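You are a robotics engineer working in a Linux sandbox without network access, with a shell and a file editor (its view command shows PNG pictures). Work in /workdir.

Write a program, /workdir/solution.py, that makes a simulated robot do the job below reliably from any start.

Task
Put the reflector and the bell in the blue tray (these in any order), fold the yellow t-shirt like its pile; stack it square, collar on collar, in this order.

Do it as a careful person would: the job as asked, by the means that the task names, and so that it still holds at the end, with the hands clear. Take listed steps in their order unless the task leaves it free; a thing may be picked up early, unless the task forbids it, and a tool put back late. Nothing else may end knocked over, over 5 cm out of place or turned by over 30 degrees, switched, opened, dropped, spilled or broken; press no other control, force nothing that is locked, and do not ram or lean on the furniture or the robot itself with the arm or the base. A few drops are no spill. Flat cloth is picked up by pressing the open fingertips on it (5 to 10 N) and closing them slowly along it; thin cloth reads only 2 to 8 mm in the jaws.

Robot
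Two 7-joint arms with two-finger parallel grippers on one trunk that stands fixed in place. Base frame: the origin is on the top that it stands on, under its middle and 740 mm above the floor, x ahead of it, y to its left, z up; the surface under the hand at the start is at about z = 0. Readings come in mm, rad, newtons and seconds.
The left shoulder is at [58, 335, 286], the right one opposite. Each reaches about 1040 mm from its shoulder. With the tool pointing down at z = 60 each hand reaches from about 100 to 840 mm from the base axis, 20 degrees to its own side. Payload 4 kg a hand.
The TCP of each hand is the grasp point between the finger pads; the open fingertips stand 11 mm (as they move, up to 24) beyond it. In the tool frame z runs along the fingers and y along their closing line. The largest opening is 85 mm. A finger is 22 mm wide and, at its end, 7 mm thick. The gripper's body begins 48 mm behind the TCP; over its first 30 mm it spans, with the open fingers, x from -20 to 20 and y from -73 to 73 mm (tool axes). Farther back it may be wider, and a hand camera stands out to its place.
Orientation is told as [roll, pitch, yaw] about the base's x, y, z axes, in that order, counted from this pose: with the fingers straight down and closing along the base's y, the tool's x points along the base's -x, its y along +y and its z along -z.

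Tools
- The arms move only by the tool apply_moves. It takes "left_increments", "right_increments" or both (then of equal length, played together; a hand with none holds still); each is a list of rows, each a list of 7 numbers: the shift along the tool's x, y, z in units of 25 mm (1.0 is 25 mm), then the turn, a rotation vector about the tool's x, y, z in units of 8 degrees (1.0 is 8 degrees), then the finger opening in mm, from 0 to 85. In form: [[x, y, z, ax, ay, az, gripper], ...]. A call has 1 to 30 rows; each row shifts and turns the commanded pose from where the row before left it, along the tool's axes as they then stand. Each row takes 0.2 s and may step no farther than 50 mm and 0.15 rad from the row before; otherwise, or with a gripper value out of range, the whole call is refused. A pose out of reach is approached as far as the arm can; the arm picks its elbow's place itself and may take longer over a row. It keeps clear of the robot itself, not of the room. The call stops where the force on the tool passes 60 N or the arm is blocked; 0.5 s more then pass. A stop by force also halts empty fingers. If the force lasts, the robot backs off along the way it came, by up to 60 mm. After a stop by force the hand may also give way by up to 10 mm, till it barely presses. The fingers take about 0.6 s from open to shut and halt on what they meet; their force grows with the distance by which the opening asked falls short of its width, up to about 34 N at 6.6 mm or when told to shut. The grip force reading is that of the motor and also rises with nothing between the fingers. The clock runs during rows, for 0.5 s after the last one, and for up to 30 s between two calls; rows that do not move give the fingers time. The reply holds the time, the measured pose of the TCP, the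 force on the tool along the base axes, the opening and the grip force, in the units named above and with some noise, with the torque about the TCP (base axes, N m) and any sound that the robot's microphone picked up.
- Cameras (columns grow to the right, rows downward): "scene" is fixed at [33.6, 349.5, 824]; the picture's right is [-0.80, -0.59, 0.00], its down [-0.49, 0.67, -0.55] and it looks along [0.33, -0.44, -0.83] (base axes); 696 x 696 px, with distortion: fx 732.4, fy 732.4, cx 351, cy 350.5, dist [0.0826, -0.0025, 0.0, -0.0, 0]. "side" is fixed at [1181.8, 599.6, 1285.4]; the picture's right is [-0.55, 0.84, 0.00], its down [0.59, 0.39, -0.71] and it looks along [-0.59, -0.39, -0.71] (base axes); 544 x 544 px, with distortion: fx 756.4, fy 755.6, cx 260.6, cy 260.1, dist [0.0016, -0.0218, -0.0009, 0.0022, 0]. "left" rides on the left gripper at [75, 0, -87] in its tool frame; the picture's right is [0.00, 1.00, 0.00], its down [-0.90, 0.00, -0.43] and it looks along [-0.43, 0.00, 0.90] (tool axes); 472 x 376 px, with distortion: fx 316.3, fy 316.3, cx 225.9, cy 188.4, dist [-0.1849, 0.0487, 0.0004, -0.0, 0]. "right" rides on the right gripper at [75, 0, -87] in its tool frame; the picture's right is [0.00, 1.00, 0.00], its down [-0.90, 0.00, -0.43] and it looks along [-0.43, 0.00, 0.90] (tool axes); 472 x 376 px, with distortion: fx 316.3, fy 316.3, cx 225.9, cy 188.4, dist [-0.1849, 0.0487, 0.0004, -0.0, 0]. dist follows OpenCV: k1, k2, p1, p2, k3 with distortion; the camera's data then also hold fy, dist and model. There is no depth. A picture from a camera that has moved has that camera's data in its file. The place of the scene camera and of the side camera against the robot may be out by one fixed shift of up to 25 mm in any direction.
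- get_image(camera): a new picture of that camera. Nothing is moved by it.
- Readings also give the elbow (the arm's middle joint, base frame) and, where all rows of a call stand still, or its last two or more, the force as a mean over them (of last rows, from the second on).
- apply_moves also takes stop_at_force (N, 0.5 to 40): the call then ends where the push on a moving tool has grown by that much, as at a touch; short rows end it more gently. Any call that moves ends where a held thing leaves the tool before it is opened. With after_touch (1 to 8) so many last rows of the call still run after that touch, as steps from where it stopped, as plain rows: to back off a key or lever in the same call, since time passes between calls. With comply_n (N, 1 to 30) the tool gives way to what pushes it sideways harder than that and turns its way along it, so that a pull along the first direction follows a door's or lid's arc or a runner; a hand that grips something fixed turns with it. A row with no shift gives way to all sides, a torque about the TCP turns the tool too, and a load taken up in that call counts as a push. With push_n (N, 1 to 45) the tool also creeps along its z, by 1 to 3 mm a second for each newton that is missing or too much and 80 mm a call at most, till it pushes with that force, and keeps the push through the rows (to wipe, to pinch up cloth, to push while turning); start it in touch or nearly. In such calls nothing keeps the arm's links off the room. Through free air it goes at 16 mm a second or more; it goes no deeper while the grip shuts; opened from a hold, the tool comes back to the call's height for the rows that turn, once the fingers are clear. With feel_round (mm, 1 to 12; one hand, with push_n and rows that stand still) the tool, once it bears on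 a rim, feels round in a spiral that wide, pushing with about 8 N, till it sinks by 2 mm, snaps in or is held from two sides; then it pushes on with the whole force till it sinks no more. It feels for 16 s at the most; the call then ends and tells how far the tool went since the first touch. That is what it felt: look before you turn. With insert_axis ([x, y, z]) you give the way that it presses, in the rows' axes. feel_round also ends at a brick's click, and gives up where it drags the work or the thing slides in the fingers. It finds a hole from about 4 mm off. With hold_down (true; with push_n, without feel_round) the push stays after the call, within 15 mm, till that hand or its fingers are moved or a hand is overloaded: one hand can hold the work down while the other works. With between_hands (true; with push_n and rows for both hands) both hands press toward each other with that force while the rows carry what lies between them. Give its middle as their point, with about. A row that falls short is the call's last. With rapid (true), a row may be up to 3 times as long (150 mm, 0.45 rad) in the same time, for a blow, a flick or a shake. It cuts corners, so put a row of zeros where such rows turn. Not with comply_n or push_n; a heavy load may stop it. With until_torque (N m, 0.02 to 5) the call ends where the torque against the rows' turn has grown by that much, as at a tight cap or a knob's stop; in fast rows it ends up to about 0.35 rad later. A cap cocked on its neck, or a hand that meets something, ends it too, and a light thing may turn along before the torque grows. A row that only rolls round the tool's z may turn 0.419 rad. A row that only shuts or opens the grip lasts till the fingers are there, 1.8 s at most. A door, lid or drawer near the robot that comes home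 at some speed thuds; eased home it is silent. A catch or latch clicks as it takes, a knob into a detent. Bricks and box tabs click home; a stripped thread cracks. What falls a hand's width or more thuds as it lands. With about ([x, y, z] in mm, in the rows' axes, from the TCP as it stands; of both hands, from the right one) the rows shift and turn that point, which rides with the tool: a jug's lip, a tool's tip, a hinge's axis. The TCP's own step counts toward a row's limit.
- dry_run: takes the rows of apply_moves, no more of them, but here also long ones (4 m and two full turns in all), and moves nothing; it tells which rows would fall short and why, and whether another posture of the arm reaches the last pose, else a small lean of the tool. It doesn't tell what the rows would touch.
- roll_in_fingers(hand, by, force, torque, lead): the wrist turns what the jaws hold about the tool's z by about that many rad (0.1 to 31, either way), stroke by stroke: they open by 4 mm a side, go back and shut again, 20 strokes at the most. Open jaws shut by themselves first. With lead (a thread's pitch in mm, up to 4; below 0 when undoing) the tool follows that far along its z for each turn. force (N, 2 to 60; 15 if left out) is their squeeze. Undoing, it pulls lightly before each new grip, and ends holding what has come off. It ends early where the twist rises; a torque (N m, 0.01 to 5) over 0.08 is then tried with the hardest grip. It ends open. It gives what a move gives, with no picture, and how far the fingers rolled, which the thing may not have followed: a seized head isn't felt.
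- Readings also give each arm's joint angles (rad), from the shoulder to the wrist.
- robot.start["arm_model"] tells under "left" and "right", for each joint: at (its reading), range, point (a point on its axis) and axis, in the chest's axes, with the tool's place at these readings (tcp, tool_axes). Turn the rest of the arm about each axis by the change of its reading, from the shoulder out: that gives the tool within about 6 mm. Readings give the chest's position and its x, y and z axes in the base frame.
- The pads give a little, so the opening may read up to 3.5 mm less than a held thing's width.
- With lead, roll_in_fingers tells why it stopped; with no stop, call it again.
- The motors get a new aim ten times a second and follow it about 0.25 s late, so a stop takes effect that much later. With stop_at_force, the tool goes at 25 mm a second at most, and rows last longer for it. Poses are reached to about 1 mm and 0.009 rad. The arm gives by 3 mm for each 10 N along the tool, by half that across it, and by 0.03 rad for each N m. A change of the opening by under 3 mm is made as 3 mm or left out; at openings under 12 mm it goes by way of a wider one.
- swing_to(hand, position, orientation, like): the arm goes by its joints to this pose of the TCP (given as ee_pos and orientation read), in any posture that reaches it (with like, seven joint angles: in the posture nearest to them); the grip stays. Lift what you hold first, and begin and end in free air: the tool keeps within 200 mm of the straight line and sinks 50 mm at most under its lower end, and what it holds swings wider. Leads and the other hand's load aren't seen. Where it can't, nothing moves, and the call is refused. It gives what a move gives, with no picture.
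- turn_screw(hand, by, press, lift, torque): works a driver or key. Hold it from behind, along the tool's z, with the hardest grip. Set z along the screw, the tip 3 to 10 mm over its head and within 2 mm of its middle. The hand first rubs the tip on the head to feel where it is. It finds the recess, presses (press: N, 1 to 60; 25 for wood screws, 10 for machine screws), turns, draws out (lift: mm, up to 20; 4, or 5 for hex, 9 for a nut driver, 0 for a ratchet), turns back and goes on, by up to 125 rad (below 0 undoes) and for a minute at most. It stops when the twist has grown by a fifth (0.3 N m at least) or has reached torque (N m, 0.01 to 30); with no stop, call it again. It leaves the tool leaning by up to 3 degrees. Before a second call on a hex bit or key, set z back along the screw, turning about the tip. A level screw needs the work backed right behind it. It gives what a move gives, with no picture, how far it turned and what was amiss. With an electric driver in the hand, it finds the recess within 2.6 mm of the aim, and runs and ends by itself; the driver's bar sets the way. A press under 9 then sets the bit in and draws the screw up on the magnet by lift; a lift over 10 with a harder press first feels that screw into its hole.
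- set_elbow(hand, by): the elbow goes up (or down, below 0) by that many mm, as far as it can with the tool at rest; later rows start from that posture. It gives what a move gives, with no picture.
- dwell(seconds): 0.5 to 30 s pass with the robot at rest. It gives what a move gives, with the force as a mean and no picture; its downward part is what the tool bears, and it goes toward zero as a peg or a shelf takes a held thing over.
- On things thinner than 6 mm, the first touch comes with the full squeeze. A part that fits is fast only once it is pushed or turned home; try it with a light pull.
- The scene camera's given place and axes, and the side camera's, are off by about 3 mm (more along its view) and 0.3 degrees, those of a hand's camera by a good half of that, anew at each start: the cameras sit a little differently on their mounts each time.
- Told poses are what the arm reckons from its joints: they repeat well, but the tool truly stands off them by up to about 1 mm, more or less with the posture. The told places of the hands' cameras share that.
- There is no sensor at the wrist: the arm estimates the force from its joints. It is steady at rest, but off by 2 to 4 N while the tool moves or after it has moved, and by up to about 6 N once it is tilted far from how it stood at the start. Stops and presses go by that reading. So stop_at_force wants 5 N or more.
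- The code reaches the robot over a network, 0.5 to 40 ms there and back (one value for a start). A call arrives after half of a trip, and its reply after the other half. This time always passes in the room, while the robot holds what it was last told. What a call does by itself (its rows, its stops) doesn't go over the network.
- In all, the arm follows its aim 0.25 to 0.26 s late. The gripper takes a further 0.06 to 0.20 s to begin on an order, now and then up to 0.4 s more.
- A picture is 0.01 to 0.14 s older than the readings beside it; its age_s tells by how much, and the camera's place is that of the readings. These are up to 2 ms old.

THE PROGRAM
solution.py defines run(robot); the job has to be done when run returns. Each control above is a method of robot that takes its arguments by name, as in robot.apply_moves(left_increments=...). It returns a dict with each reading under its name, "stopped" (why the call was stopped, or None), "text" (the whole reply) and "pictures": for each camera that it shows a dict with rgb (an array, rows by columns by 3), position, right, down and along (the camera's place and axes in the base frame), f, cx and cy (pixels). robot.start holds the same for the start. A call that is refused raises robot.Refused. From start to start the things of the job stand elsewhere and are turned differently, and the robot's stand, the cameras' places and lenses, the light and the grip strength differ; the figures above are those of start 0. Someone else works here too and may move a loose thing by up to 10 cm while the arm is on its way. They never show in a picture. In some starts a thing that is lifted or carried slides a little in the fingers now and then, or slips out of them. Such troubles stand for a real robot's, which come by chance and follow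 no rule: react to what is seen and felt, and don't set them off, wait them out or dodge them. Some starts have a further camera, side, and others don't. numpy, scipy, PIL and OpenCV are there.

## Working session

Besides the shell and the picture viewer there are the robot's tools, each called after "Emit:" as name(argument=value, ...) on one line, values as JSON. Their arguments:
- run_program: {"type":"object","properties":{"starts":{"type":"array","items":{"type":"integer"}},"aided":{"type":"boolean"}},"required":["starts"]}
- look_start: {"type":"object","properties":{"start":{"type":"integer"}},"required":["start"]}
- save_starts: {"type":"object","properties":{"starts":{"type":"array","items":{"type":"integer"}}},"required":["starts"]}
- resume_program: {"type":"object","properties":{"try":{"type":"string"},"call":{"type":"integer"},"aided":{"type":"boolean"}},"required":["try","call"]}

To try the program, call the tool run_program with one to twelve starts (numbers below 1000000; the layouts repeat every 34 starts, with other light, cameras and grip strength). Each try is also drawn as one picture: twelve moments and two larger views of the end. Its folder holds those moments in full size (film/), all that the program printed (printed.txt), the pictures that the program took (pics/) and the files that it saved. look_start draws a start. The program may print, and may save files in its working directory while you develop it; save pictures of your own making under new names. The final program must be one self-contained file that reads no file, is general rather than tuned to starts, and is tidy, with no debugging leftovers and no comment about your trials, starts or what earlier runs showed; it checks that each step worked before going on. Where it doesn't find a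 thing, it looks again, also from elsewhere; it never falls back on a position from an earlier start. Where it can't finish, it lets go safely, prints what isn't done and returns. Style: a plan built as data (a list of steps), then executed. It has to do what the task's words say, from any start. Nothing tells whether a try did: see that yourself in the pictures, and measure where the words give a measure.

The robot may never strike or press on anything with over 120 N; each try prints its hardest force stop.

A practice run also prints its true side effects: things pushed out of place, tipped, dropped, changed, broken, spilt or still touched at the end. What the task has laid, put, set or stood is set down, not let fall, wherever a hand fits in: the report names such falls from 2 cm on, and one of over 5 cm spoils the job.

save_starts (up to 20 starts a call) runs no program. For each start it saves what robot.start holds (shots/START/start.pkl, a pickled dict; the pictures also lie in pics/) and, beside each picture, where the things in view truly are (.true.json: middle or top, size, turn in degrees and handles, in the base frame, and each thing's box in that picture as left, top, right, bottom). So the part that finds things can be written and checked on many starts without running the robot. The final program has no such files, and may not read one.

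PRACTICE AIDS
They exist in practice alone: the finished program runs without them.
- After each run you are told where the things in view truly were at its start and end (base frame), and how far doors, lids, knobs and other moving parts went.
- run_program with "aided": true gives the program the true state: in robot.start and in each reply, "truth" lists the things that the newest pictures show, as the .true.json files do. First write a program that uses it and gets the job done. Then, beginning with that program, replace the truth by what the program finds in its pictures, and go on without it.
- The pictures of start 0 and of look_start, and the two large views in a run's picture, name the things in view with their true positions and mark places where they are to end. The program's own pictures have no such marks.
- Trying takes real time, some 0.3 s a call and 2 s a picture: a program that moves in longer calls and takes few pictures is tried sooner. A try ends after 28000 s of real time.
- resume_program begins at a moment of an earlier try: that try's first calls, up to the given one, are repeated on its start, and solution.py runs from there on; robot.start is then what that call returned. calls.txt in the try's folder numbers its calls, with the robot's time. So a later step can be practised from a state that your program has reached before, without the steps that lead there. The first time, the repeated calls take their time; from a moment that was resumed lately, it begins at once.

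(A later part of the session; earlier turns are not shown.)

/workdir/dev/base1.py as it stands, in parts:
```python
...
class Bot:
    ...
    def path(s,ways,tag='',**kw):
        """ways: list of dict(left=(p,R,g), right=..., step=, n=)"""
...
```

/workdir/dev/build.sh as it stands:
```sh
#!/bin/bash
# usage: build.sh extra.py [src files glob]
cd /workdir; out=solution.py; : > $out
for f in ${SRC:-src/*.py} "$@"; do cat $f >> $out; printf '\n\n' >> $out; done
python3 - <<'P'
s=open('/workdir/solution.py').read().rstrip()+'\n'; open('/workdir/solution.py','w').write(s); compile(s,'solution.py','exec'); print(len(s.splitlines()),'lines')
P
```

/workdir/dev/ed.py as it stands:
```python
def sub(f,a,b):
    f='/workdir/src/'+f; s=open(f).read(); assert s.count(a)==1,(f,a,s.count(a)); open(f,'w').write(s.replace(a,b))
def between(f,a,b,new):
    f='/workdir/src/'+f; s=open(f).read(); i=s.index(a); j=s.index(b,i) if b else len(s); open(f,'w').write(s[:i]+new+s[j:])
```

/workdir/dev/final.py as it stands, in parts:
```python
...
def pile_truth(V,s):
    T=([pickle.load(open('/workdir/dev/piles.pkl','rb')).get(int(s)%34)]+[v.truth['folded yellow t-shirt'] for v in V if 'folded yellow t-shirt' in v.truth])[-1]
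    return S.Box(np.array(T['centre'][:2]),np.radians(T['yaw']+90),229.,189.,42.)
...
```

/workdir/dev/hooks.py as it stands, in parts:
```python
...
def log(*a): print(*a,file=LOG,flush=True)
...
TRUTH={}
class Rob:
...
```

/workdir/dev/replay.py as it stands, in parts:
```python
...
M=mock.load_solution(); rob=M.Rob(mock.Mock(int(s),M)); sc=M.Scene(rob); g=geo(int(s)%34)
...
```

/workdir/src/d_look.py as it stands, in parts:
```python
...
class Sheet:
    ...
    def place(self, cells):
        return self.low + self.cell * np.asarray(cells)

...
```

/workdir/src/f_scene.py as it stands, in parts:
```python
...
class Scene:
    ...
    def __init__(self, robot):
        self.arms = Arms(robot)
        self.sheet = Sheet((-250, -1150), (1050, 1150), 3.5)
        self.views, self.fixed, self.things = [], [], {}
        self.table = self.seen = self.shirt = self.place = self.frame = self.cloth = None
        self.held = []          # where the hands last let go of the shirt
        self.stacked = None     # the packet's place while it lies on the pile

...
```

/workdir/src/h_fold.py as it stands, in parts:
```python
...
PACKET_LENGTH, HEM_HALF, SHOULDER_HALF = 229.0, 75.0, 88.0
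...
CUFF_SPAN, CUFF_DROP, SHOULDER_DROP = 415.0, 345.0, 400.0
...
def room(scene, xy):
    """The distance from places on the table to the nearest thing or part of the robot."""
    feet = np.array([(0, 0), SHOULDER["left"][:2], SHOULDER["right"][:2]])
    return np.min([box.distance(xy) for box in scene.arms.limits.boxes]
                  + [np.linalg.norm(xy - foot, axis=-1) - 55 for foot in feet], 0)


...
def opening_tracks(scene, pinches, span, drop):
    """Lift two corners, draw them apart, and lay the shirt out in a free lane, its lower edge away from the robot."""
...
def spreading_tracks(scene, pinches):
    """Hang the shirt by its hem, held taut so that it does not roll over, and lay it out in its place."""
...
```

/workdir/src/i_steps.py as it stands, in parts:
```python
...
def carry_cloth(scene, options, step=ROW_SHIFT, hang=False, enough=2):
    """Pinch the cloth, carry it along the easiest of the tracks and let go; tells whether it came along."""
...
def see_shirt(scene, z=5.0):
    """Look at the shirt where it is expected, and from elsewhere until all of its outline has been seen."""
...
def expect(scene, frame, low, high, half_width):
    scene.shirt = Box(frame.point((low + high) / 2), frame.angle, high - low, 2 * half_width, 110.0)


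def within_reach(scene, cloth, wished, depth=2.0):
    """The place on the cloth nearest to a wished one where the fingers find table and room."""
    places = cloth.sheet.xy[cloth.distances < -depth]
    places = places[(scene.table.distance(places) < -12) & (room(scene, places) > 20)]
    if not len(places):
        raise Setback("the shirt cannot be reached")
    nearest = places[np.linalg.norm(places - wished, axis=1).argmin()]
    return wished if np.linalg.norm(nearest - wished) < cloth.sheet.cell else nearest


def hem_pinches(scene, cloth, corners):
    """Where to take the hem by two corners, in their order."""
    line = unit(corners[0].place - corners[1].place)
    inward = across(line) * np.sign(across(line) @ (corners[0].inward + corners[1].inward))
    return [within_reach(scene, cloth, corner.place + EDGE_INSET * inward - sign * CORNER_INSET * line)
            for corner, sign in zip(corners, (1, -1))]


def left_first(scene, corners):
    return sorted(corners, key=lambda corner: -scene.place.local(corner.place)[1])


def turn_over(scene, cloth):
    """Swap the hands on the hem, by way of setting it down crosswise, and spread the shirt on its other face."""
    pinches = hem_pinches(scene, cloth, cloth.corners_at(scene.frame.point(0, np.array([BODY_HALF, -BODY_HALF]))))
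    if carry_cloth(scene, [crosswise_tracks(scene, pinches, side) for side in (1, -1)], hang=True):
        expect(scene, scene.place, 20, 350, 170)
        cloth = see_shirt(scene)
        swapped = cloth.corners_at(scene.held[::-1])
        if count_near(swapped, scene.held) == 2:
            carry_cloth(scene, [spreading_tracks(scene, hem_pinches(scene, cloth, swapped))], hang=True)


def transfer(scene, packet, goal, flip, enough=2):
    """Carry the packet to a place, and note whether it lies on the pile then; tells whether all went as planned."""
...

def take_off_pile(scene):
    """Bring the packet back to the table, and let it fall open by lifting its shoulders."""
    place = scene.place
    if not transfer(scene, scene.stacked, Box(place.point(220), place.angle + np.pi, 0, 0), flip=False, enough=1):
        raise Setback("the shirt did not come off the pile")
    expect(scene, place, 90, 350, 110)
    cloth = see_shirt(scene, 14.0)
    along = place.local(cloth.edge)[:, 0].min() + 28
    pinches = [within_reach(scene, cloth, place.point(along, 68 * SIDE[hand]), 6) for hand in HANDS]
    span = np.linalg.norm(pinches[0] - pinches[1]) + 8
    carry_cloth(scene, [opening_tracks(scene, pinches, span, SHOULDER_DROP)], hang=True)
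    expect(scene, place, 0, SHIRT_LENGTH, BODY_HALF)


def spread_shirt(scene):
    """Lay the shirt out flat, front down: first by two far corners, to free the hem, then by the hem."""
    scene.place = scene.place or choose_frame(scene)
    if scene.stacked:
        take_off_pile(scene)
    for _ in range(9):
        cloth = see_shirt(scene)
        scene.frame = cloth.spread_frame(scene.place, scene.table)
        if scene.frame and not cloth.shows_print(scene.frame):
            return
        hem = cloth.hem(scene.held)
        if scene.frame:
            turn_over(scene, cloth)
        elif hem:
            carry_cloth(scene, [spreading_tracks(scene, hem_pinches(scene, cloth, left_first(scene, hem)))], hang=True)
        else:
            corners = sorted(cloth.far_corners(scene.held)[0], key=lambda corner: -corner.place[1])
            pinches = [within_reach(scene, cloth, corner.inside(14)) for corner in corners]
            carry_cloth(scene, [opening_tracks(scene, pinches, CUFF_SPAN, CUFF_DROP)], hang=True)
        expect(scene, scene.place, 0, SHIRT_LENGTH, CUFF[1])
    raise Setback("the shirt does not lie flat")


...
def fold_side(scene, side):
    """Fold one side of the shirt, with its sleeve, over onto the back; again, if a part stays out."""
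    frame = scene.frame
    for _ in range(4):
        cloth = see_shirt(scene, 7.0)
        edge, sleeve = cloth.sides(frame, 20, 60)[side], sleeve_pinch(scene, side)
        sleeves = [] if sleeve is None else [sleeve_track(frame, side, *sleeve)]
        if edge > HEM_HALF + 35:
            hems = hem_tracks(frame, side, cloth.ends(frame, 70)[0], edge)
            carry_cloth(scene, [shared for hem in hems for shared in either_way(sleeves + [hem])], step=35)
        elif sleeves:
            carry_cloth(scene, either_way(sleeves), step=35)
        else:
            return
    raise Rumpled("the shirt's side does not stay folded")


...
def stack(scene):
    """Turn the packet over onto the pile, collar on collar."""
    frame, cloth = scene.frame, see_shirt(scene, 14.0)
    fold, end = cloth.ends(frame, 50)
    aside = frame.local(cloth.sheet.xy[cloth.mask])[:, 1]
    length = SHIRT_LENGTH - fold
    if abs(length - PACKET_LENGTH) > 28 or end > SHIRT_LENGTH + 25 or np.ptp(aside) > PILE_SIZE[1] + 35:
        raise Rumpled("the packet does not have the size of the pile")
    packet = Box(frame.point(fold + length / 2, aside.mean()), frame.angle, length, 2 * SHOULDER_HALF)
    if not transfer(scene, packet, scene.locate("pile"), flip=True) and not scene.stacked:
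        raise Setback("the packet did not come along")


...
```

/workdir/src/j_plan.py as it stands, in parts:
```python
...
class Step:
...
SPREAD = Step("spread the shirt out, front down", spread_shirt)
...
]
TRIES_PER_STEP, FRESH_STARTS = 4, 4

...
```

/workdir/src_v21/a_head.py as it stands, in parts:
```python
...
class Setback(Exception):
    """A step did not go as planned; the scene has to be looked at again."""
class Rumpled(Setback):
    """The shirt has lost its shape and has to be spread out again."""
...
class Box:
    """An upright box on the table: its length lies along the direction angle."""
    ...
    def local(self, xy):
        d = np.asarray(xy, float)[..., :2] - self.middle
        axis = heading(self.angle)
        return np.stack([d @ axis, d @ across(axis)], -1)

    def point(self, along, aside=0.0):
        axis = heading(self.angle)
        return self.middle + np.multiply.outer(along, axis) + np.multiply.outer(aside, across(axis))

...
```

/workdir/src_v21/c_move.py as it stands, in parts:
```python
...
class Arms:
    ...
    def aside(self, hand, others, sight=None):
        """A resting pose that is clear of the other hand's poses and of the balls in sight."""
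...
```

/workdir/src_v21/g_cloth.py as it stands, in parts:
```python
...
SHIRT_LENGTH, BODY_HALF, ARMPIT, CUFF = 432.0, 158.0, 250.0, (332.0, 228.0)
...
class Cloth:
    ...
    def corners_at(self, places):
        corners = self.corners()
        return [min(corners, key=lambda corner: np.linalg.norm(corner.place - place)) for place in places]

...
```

View /workdir/view/m.jpg

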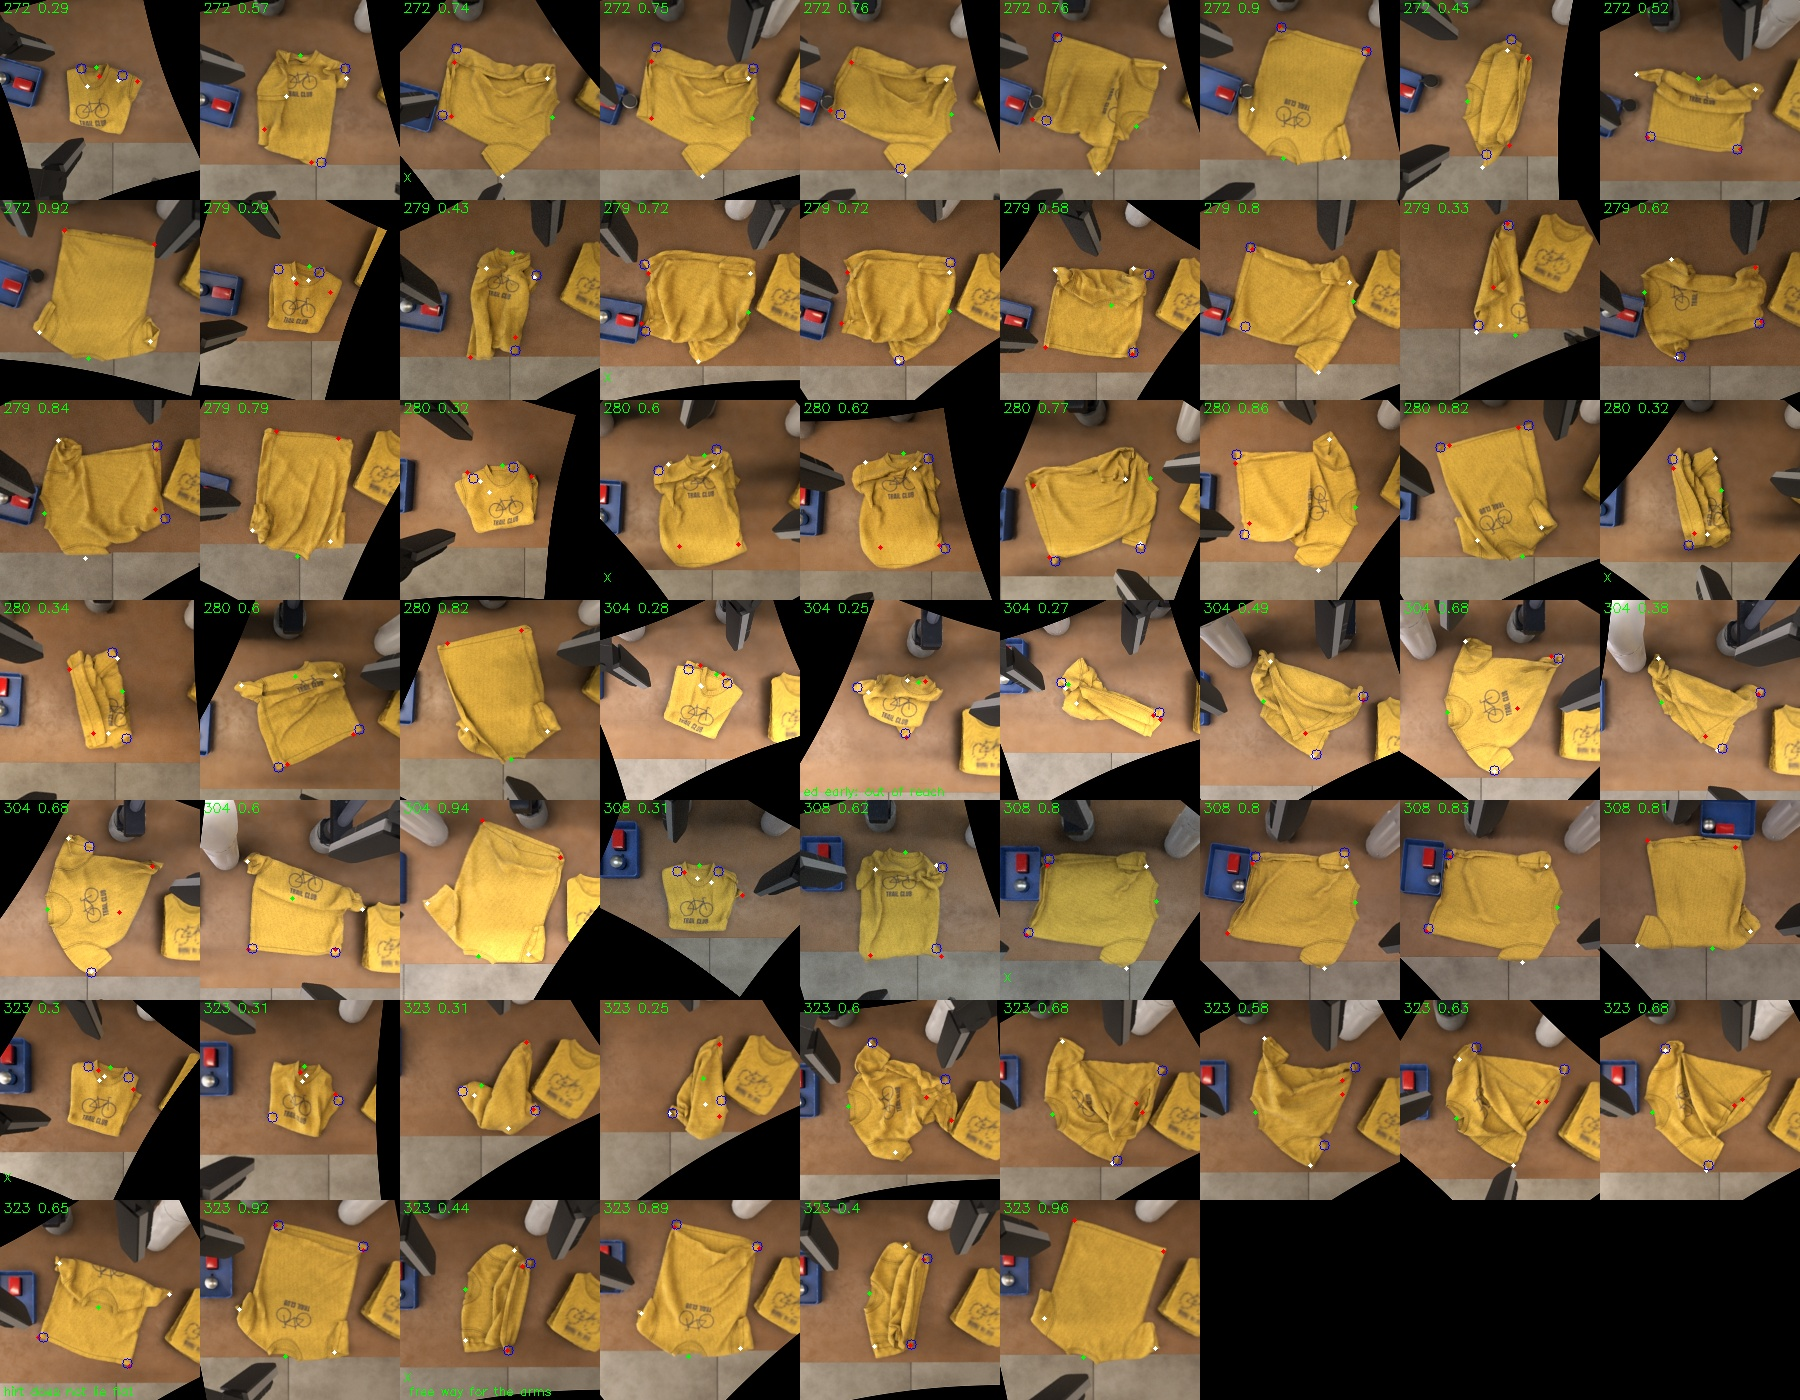

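```bash
cd /workdir/dev; export OMP_NUM_THREADS=1; cp -r ../src ../src_v22; cat > /tmp/e1.py <<'P'
import sys; sys.path.insert(0,'/workdir/dev')
from ed import *
between('i_steps.py','def take_off_pile','def spread_shirt','''def take_off_pile(scene):
    """Bring the packet back to the table, its collar toward the robot."""
    goal = Box(scene.place.point(220), scene.place.angle + np.pi, 0, 0)
    if not transfer(scene, scene.stacked, goal, flip=False, enough=1) and scene.stacked:
        raise Setback("the shirt did not come off the pile")
    scene.folded = goal
    expect(scene, scene.place, 90, 350, 110)


def spread_by_hem(scene, cloth, corners):
    carry_cloth(scene, [spreading_tracks(scene, hem_pinches(scene, cloth, corners))], hang=True)
    expect(scene, scene.place, 0, SHIRT_LENGTH, CUFF[1])


def unfold(scene):
    """Let the folded shirt fall open by lifting its shoulders, and spread it by the end that has hung down."""
    folded, scene.folded = scene.folded, None
    for _ in range(2):
        cloth = see_shirt(scene, 14.0)
        collar = folded.local(cloth.edge)[:, 0].max()
        sides = cloth.sides(folded, collar - 110, collar - 70)
        middle = np.clip((sides[1] - sides[-1]) / 2, SHOULDER_HALF - sides[-1], sides[1] - SHOULDER_HALF)
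        pinches = sorted((within_reach(scene, cloth, folded.point(collar - 28, middle + 68 * side), 10)
                          for side in (1, -1)), key=lambda place: -place[1])
        span = np.linalg.norm(pinches[0] - pinches[1]) + 8
        carried = carry_cloth(scene, [opening_tracks(scene, pinches, span, SHOULDER_DROP)], hang=True)
        expect(scene, scene.place, 0, SHIRT_LENGTH, BODY_HALF)
        if carried:
            cloth = see_shirt(scene)
            far_end = scene.place.local(cloth.edge)[:, 0].max() + 40
            return spread_by_hem(scene, cloth, cloth.corners_at(scene.place.point(far_end, np.array([190, -190]))))


''')
sub('i_steps.py','''        take_off_pile(scene)
    for _ in range(9):''','''        take_off_pile(scene)
    if scene.folded:
        unfold(scene)
    for _ in range(9):''')
sub('i_steps.py','''            carry_cloth(scene, [spreading_tracks(scene, hem_pinches(scene, cloth, left_first(scene, hem)))], hang=True)
''','''            spread_by_hem(scene, cloth, left_first(scene, hem))
''')
sub('i_steps.py','''            carry_cloth(scene, [spreading_tracks(scene, hem_pinches(scene, cloth, swapped))], hang=True)
''','''            spread_by_hem(scene, cloth, swapped)
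''')
sub('i_steps.py','''    carry_cloth(scene, [spreading_tracks(scene, hem_pinches(scene, cloth, corners))], hang=True)
    expect(scene, scene.place, 0, SHIRT_LENGTH, CUFF[1])
''','''    carry_cloth(scene, [spreading_tracks(scene, hem_pinches(scene, cloth, corners))], hang=True)
    expect(scene, scene.place, 0, SHIRT_LENGTH, CUFF[1])
''')
sub('i_steps.py','''    frame = scene.frame
    for _ in range(4):''','''    frame = scene.folded = scene.frame
    for _ in range(4):''')
sub('i_steps.py','(room(scene, places) > 20)]','(room(scene, places) > 30)]')
sub('i_steps.py','''    packet = Box(frame.point(fold + length / 2, aside.mean()), frame.angle, length, 2 * SHOULDER_HALF)
''','''    sides = cloth.sides(frame, fold + 25, fold + 65)
    packet = Box(frame.point(fold + length / 2, (sides[1] - sides[-1]) / 2), frame.angle, length, 2 * SHOULDER_HALF)
''')
sub('f_scene.py','''        self.stacked = None ''','''        self.folded = None      # the frame of the shirt while it lies folded on the table
        self.stacked = None ''')
sub('j_plan.py','TRIES_PER_STEP, FRESH_STARTS = 4, 4','TRIES_PER_STEP, FRESH_STARTS = 4, 3')
P
python3 /tmp/e1.py; cat replay.py; cat ins.py; cat num.py
```

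```text
# flow test: recorded cloth views, kinematic mock arms
from lib import *
import mock, os, time
run,s=sys.argv[1:3]; os.makedirs('/tmp/m_start'+s,exist_ok=True); os.chdir('/tmp/m_start'+s)
V=views(run,s); idx=[int(l.split()[1])-1 for l in open(f'/workdir/runs/{run}_start{s}/log.txt') if l.startswith('SEE')]
M=mock.load_solution(); rob=M.Rob(mock.Mock(int(s),M)); sc=M.Scene(rob); g=geo(int(s)%34)
sc.table=M.Box(**g.table.__dict__); sc.fixed=[M.Box(**b.__dict__) for b in g.fixed]
for k,b in g.things.items(): sc.note(k,M.Box(**b.__dict__))
it=iter(idx+idx[-1:])
def see(scene,z=4.):
    if scene.cloth: return scene.cloth
    v=V[next(it)]; c=M.Cloth([v],np.array(v.truth['yellow t-shirt']['centre'][:2]),z,scene.things['pile']); scene.cloth=c; scene.shirt=c.box
    M.look_at(scene.arms,M.disc(c.box.middle,250),nearest=400); print('\nsee',c.area,round(time.process_time())); return c
M.see_shirt=see; M.Scene.locate=lambda self,n: self.things[n]
sc.arms.go_home()
M.spread_shirt(sc); M.fold_side(sc,1); M.fold_side(sc,-1); M.fold_half(sc); M.stack(sc)
import itertools; last=itertools.cycle(V[-2:]); sn=M.snap; M.snap=lambda *a: next(last)
try: M.square_up(sc)
except M.Setback as e: print(e)
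print('time',sc.arms.reading['time'],time.process_time())
os.system('grep CARRY log.txt | cut -c1-220')
# ins.py RUN starts: the inspection views (first view of each inspection) in the true pile's frame
from num import *
from final import pile_truth,crop
run=sys.argv[1]; W=int(os.environ.get('W',330)); ims=[]; which=[int(k) for k in os.environ.get('K','0').split(',')]
for s in sys.argv[2:]:
    V=views(run,s); p=pile_truth(V,s)
    I=[int(l.split()[1])-2 for l in open(f'/workdir/runs/{run}_start{s}/log.txt') if l.startswith('INSPECT')]
    ks=[k+j for k in I for j in (0,1)]
    for w in which:
        if w>=len(ks): continue
        v=V[ks[w]]; T=v.truth['yellow t-shirt']; im,to=crop(v,p,58.,W,170); cv2.polylines(im,[to(p.corners())],True,(0,255,0),1)
        for c in T['own_corners'][:2]: cv2.circle(im,tuple(map(int,to(np.array(c)))),3,(255,0,0),-1)
        text(im,f"{s}.{w} top {T['top_z']:.0f}",s=.5); ims.append(im)
        print(s,w,'neck',(p.local(T['neck'])-[114.5,0]).round(),'corners',p.local(np.array(T['corners'])).round().astype(int).tolist(),'size',T.get('size'))
show(ims,int(os.environ.get('C',5)),W,W)
from lib import *
import re,ast,os
def sees(run,s):
    out=[]
    for l in open(f'/workdir/runs/{run}_start{s}/log.txt'):
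        if l.startswith('SEE'):
            m=re.match(r'SEE (\d+) (\d+) (\d+) (\S+) (Box\(.*?height=[\d.]+\)) (\{.*)',l)
            out.append((int(m[1])-1,eval(m[5],{'Box':S.Box,'array':np.array,'np':np}),ast.literal_eval(m[6])))
    return out
def carries(run,s):
    return [ast.literal_eval(l.split(None,3)[3]) for l in open(f'/workdir/runs/{run}_start{s}/log.txt') if l.startswith('CARRY')]
```

```bash
cd /workdir/dev; export OMP_NUM_THREADS=1; python3 - <<'P'
from ed import *
sub('i_steps.py','np.clip((sides[1] - sides[-1]) / 2, SHOULDER_HALF','np.clip(0, SHOULDER_HALF')
P
cat > x9.py <<'P'
def shirt(): T=TRUTH.get('yellow t-shirt',{}); return {k:T.get(k) for k in ('neck','own_corners','top_z')}
_inspect=inspect_stack
def inspect_stack(scene):
    r=_inspect(scene)
    log('INSPECT',len(VIEWS),*[np.round(x).tolist() for x in r],shirt(),TRUTH.get('folded yellow t-shirt')); print('| neck,chest,juts',*[np.round(x).tolist() for x in r],'top',shirt()['top_z'],end=' ')
    return r
_stroke=stroke
def stroke(scene,*a,**k):
    log('STROKE',scene.arms.robot.n,a); _stroke(scene,*a,**k)
PASS=[0]; FORCE=False
class End(Exception): pass
_co=carry_out
def carry_out(scene,step):
    f=step.action; n=f.__name__
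    if step is SPREAD: PASS[0]+=1; print('\nPASS',PASS[0],end=' ')
    def g(*a):
        try:
            if FORCE and PASS[0]==2 and n==('stack' if VAR%2 else 'fold_half'): raise Rumpled('forced')
            r=f(*a)
            if FORCE and n=='square_up': raise Rumpled('forced')
            if FORCE and PASS[0]>=3 and step is SPREAD: raise End
            return r
        except Setback as e: print('SETBACK',n,e); log('SETBACK',type(e).__name__,e); raise
    log('STEP',step.aim); return _co(scene,Step(step.aim,g,step.arguments,step.needs_shape))
_run=run
def run(robot):
    try: _run(Rob(robot))
    except End: pass
    log('END',len(VIEWS),TRUTH)
TRIES_PER_STEP=3
P
echo 'FORCE=True; FRESH_STARTS=2' > x9f.py
cat >> replay.py <<'P'
if os.environ.get('REC'):
    it=iter([idx[-1],idx[-3],idx[-4],idx[-4]]*3); M.snap=sn
    M.take_off_pile(sc); sc.folded=sc.frame; M.unfold(sc); os.system('grep CARRY log.txt | tail -3 | cut -c1-220')
P
./build.sh dev/hooks.py dev/x9.py dev/x9f.py; sed -i 's/^try: M.square_up(sc)/try: M.smooth(sc); M.square_up(sc)/' replay.py; REC=1 python3 replay.py 022 480 2>&1 | tail -25
```

```text
1860 lines
CARRY 30 1.1 {'left': [83.0, -38.0, 1.0, 168.0, -29.0, 6.0, 109.0, 87.0, 12.0, 168.0, -29.0, 6.0], 'right': [383.0, -179.0, 1.0, -192.0, -7.0, 2.0, 435.0, 67.0, 12.0, -192.0, -7.0, 2.0]}
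CARRY 37 12.3 {'left': [134.0, 156.0, 1.0, 187.0, -36.0, -14.0, 430.0, 95.0, 28.0, 187.0, -37.0, -5.0], 'right': [111.0, 44.0, 1.0, -150.0, -18.0, 0.0, 407.0, -17.0, 28.0, -146.0, -28.0, 18.0]}
CARRY 45 19.1 {'left': [346.0, 119.0, 1.0, 243.0, -9.0, -38.0, 313.0, 588.0, 58.0, 264.0, -33.0, -17.0], 'right': [321.0, -2.0, 1.0, -102.0, 9.0, -2.0, 319.0, 464.0, 58.0, -87.0, -1.0, 30.0]}
CARRY 63 4.0 {'left': [313.0, 588.0, 43.0, 273.0, -9.0, -0.0, 427.0, 119.0, 16.0, 265.0, -30.0, 3.0], 'right': [319.0, 464.0, 43.0, -252.0, -25.0, 47.0, 417.0, -5.0, 16.0, -273.0, -31.0, 42.0]}
CARRY 71 1.3 {'left': [485.0, 85.0, 1.0, 262.0, -1.0, -7.0, 170.0, 150.0, 10.0, 267.0, -30.0, -5.0], 'right': [467.0, -46.0, 1.0, -248.0, -6.0, 14.0, 158.0, 10.0, 10.0, -247.0, -20.0, 8.0]}
CARRY 78 0.6 {'left': [485.0, 95.0, 1.0, 69.0, 0.0, 0.0, 142.0, 234.0, 10.0, 85.0, -30.0, 3.0], 'right': [380.0, -182.0, 1.0, -111.0, -3.0, -7.0, 116.0, -69.0, 10.0, -94.0, -16.0, -6.0]}

see 31872.0 11
[3.0, 3.0] 
see 105768.0 12
[3.0, 3.0] 
see 146736.0 13
[3.0, 3.0] 
see 110380.0 16
[3.0, 3.0] 
see 73932.0 20
[3.0, 3.0] 
see 36056.0 21
[3.0, 3.0] | neck,chest,juts [15.0, 1.0] [15.0, 6.0] [25.0, -4.0, 6.0, 14.0] top 110.0 the shirt does not lie square on the pile
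time 157.1 25.395135595
[3.0, 3.0] 
see 36056.0 29
[3.0, 3.0] 
see 111552.0 31
[3.0, 3.0] 
```

```bash
cd /workdir/dev; cat >> x9.py <<'P'
NC=[0]; _cc=carry_cloth
def carry_cloth(*a,**k):
    NC[0]+=1
    if NC[0]>21: print('TOO MANY'); raise End
    return _cc(*a,**k)
P
./build.sh dev/hooks.py dev/x9.py dev/x9f.py
```

```text
1865 lines
```

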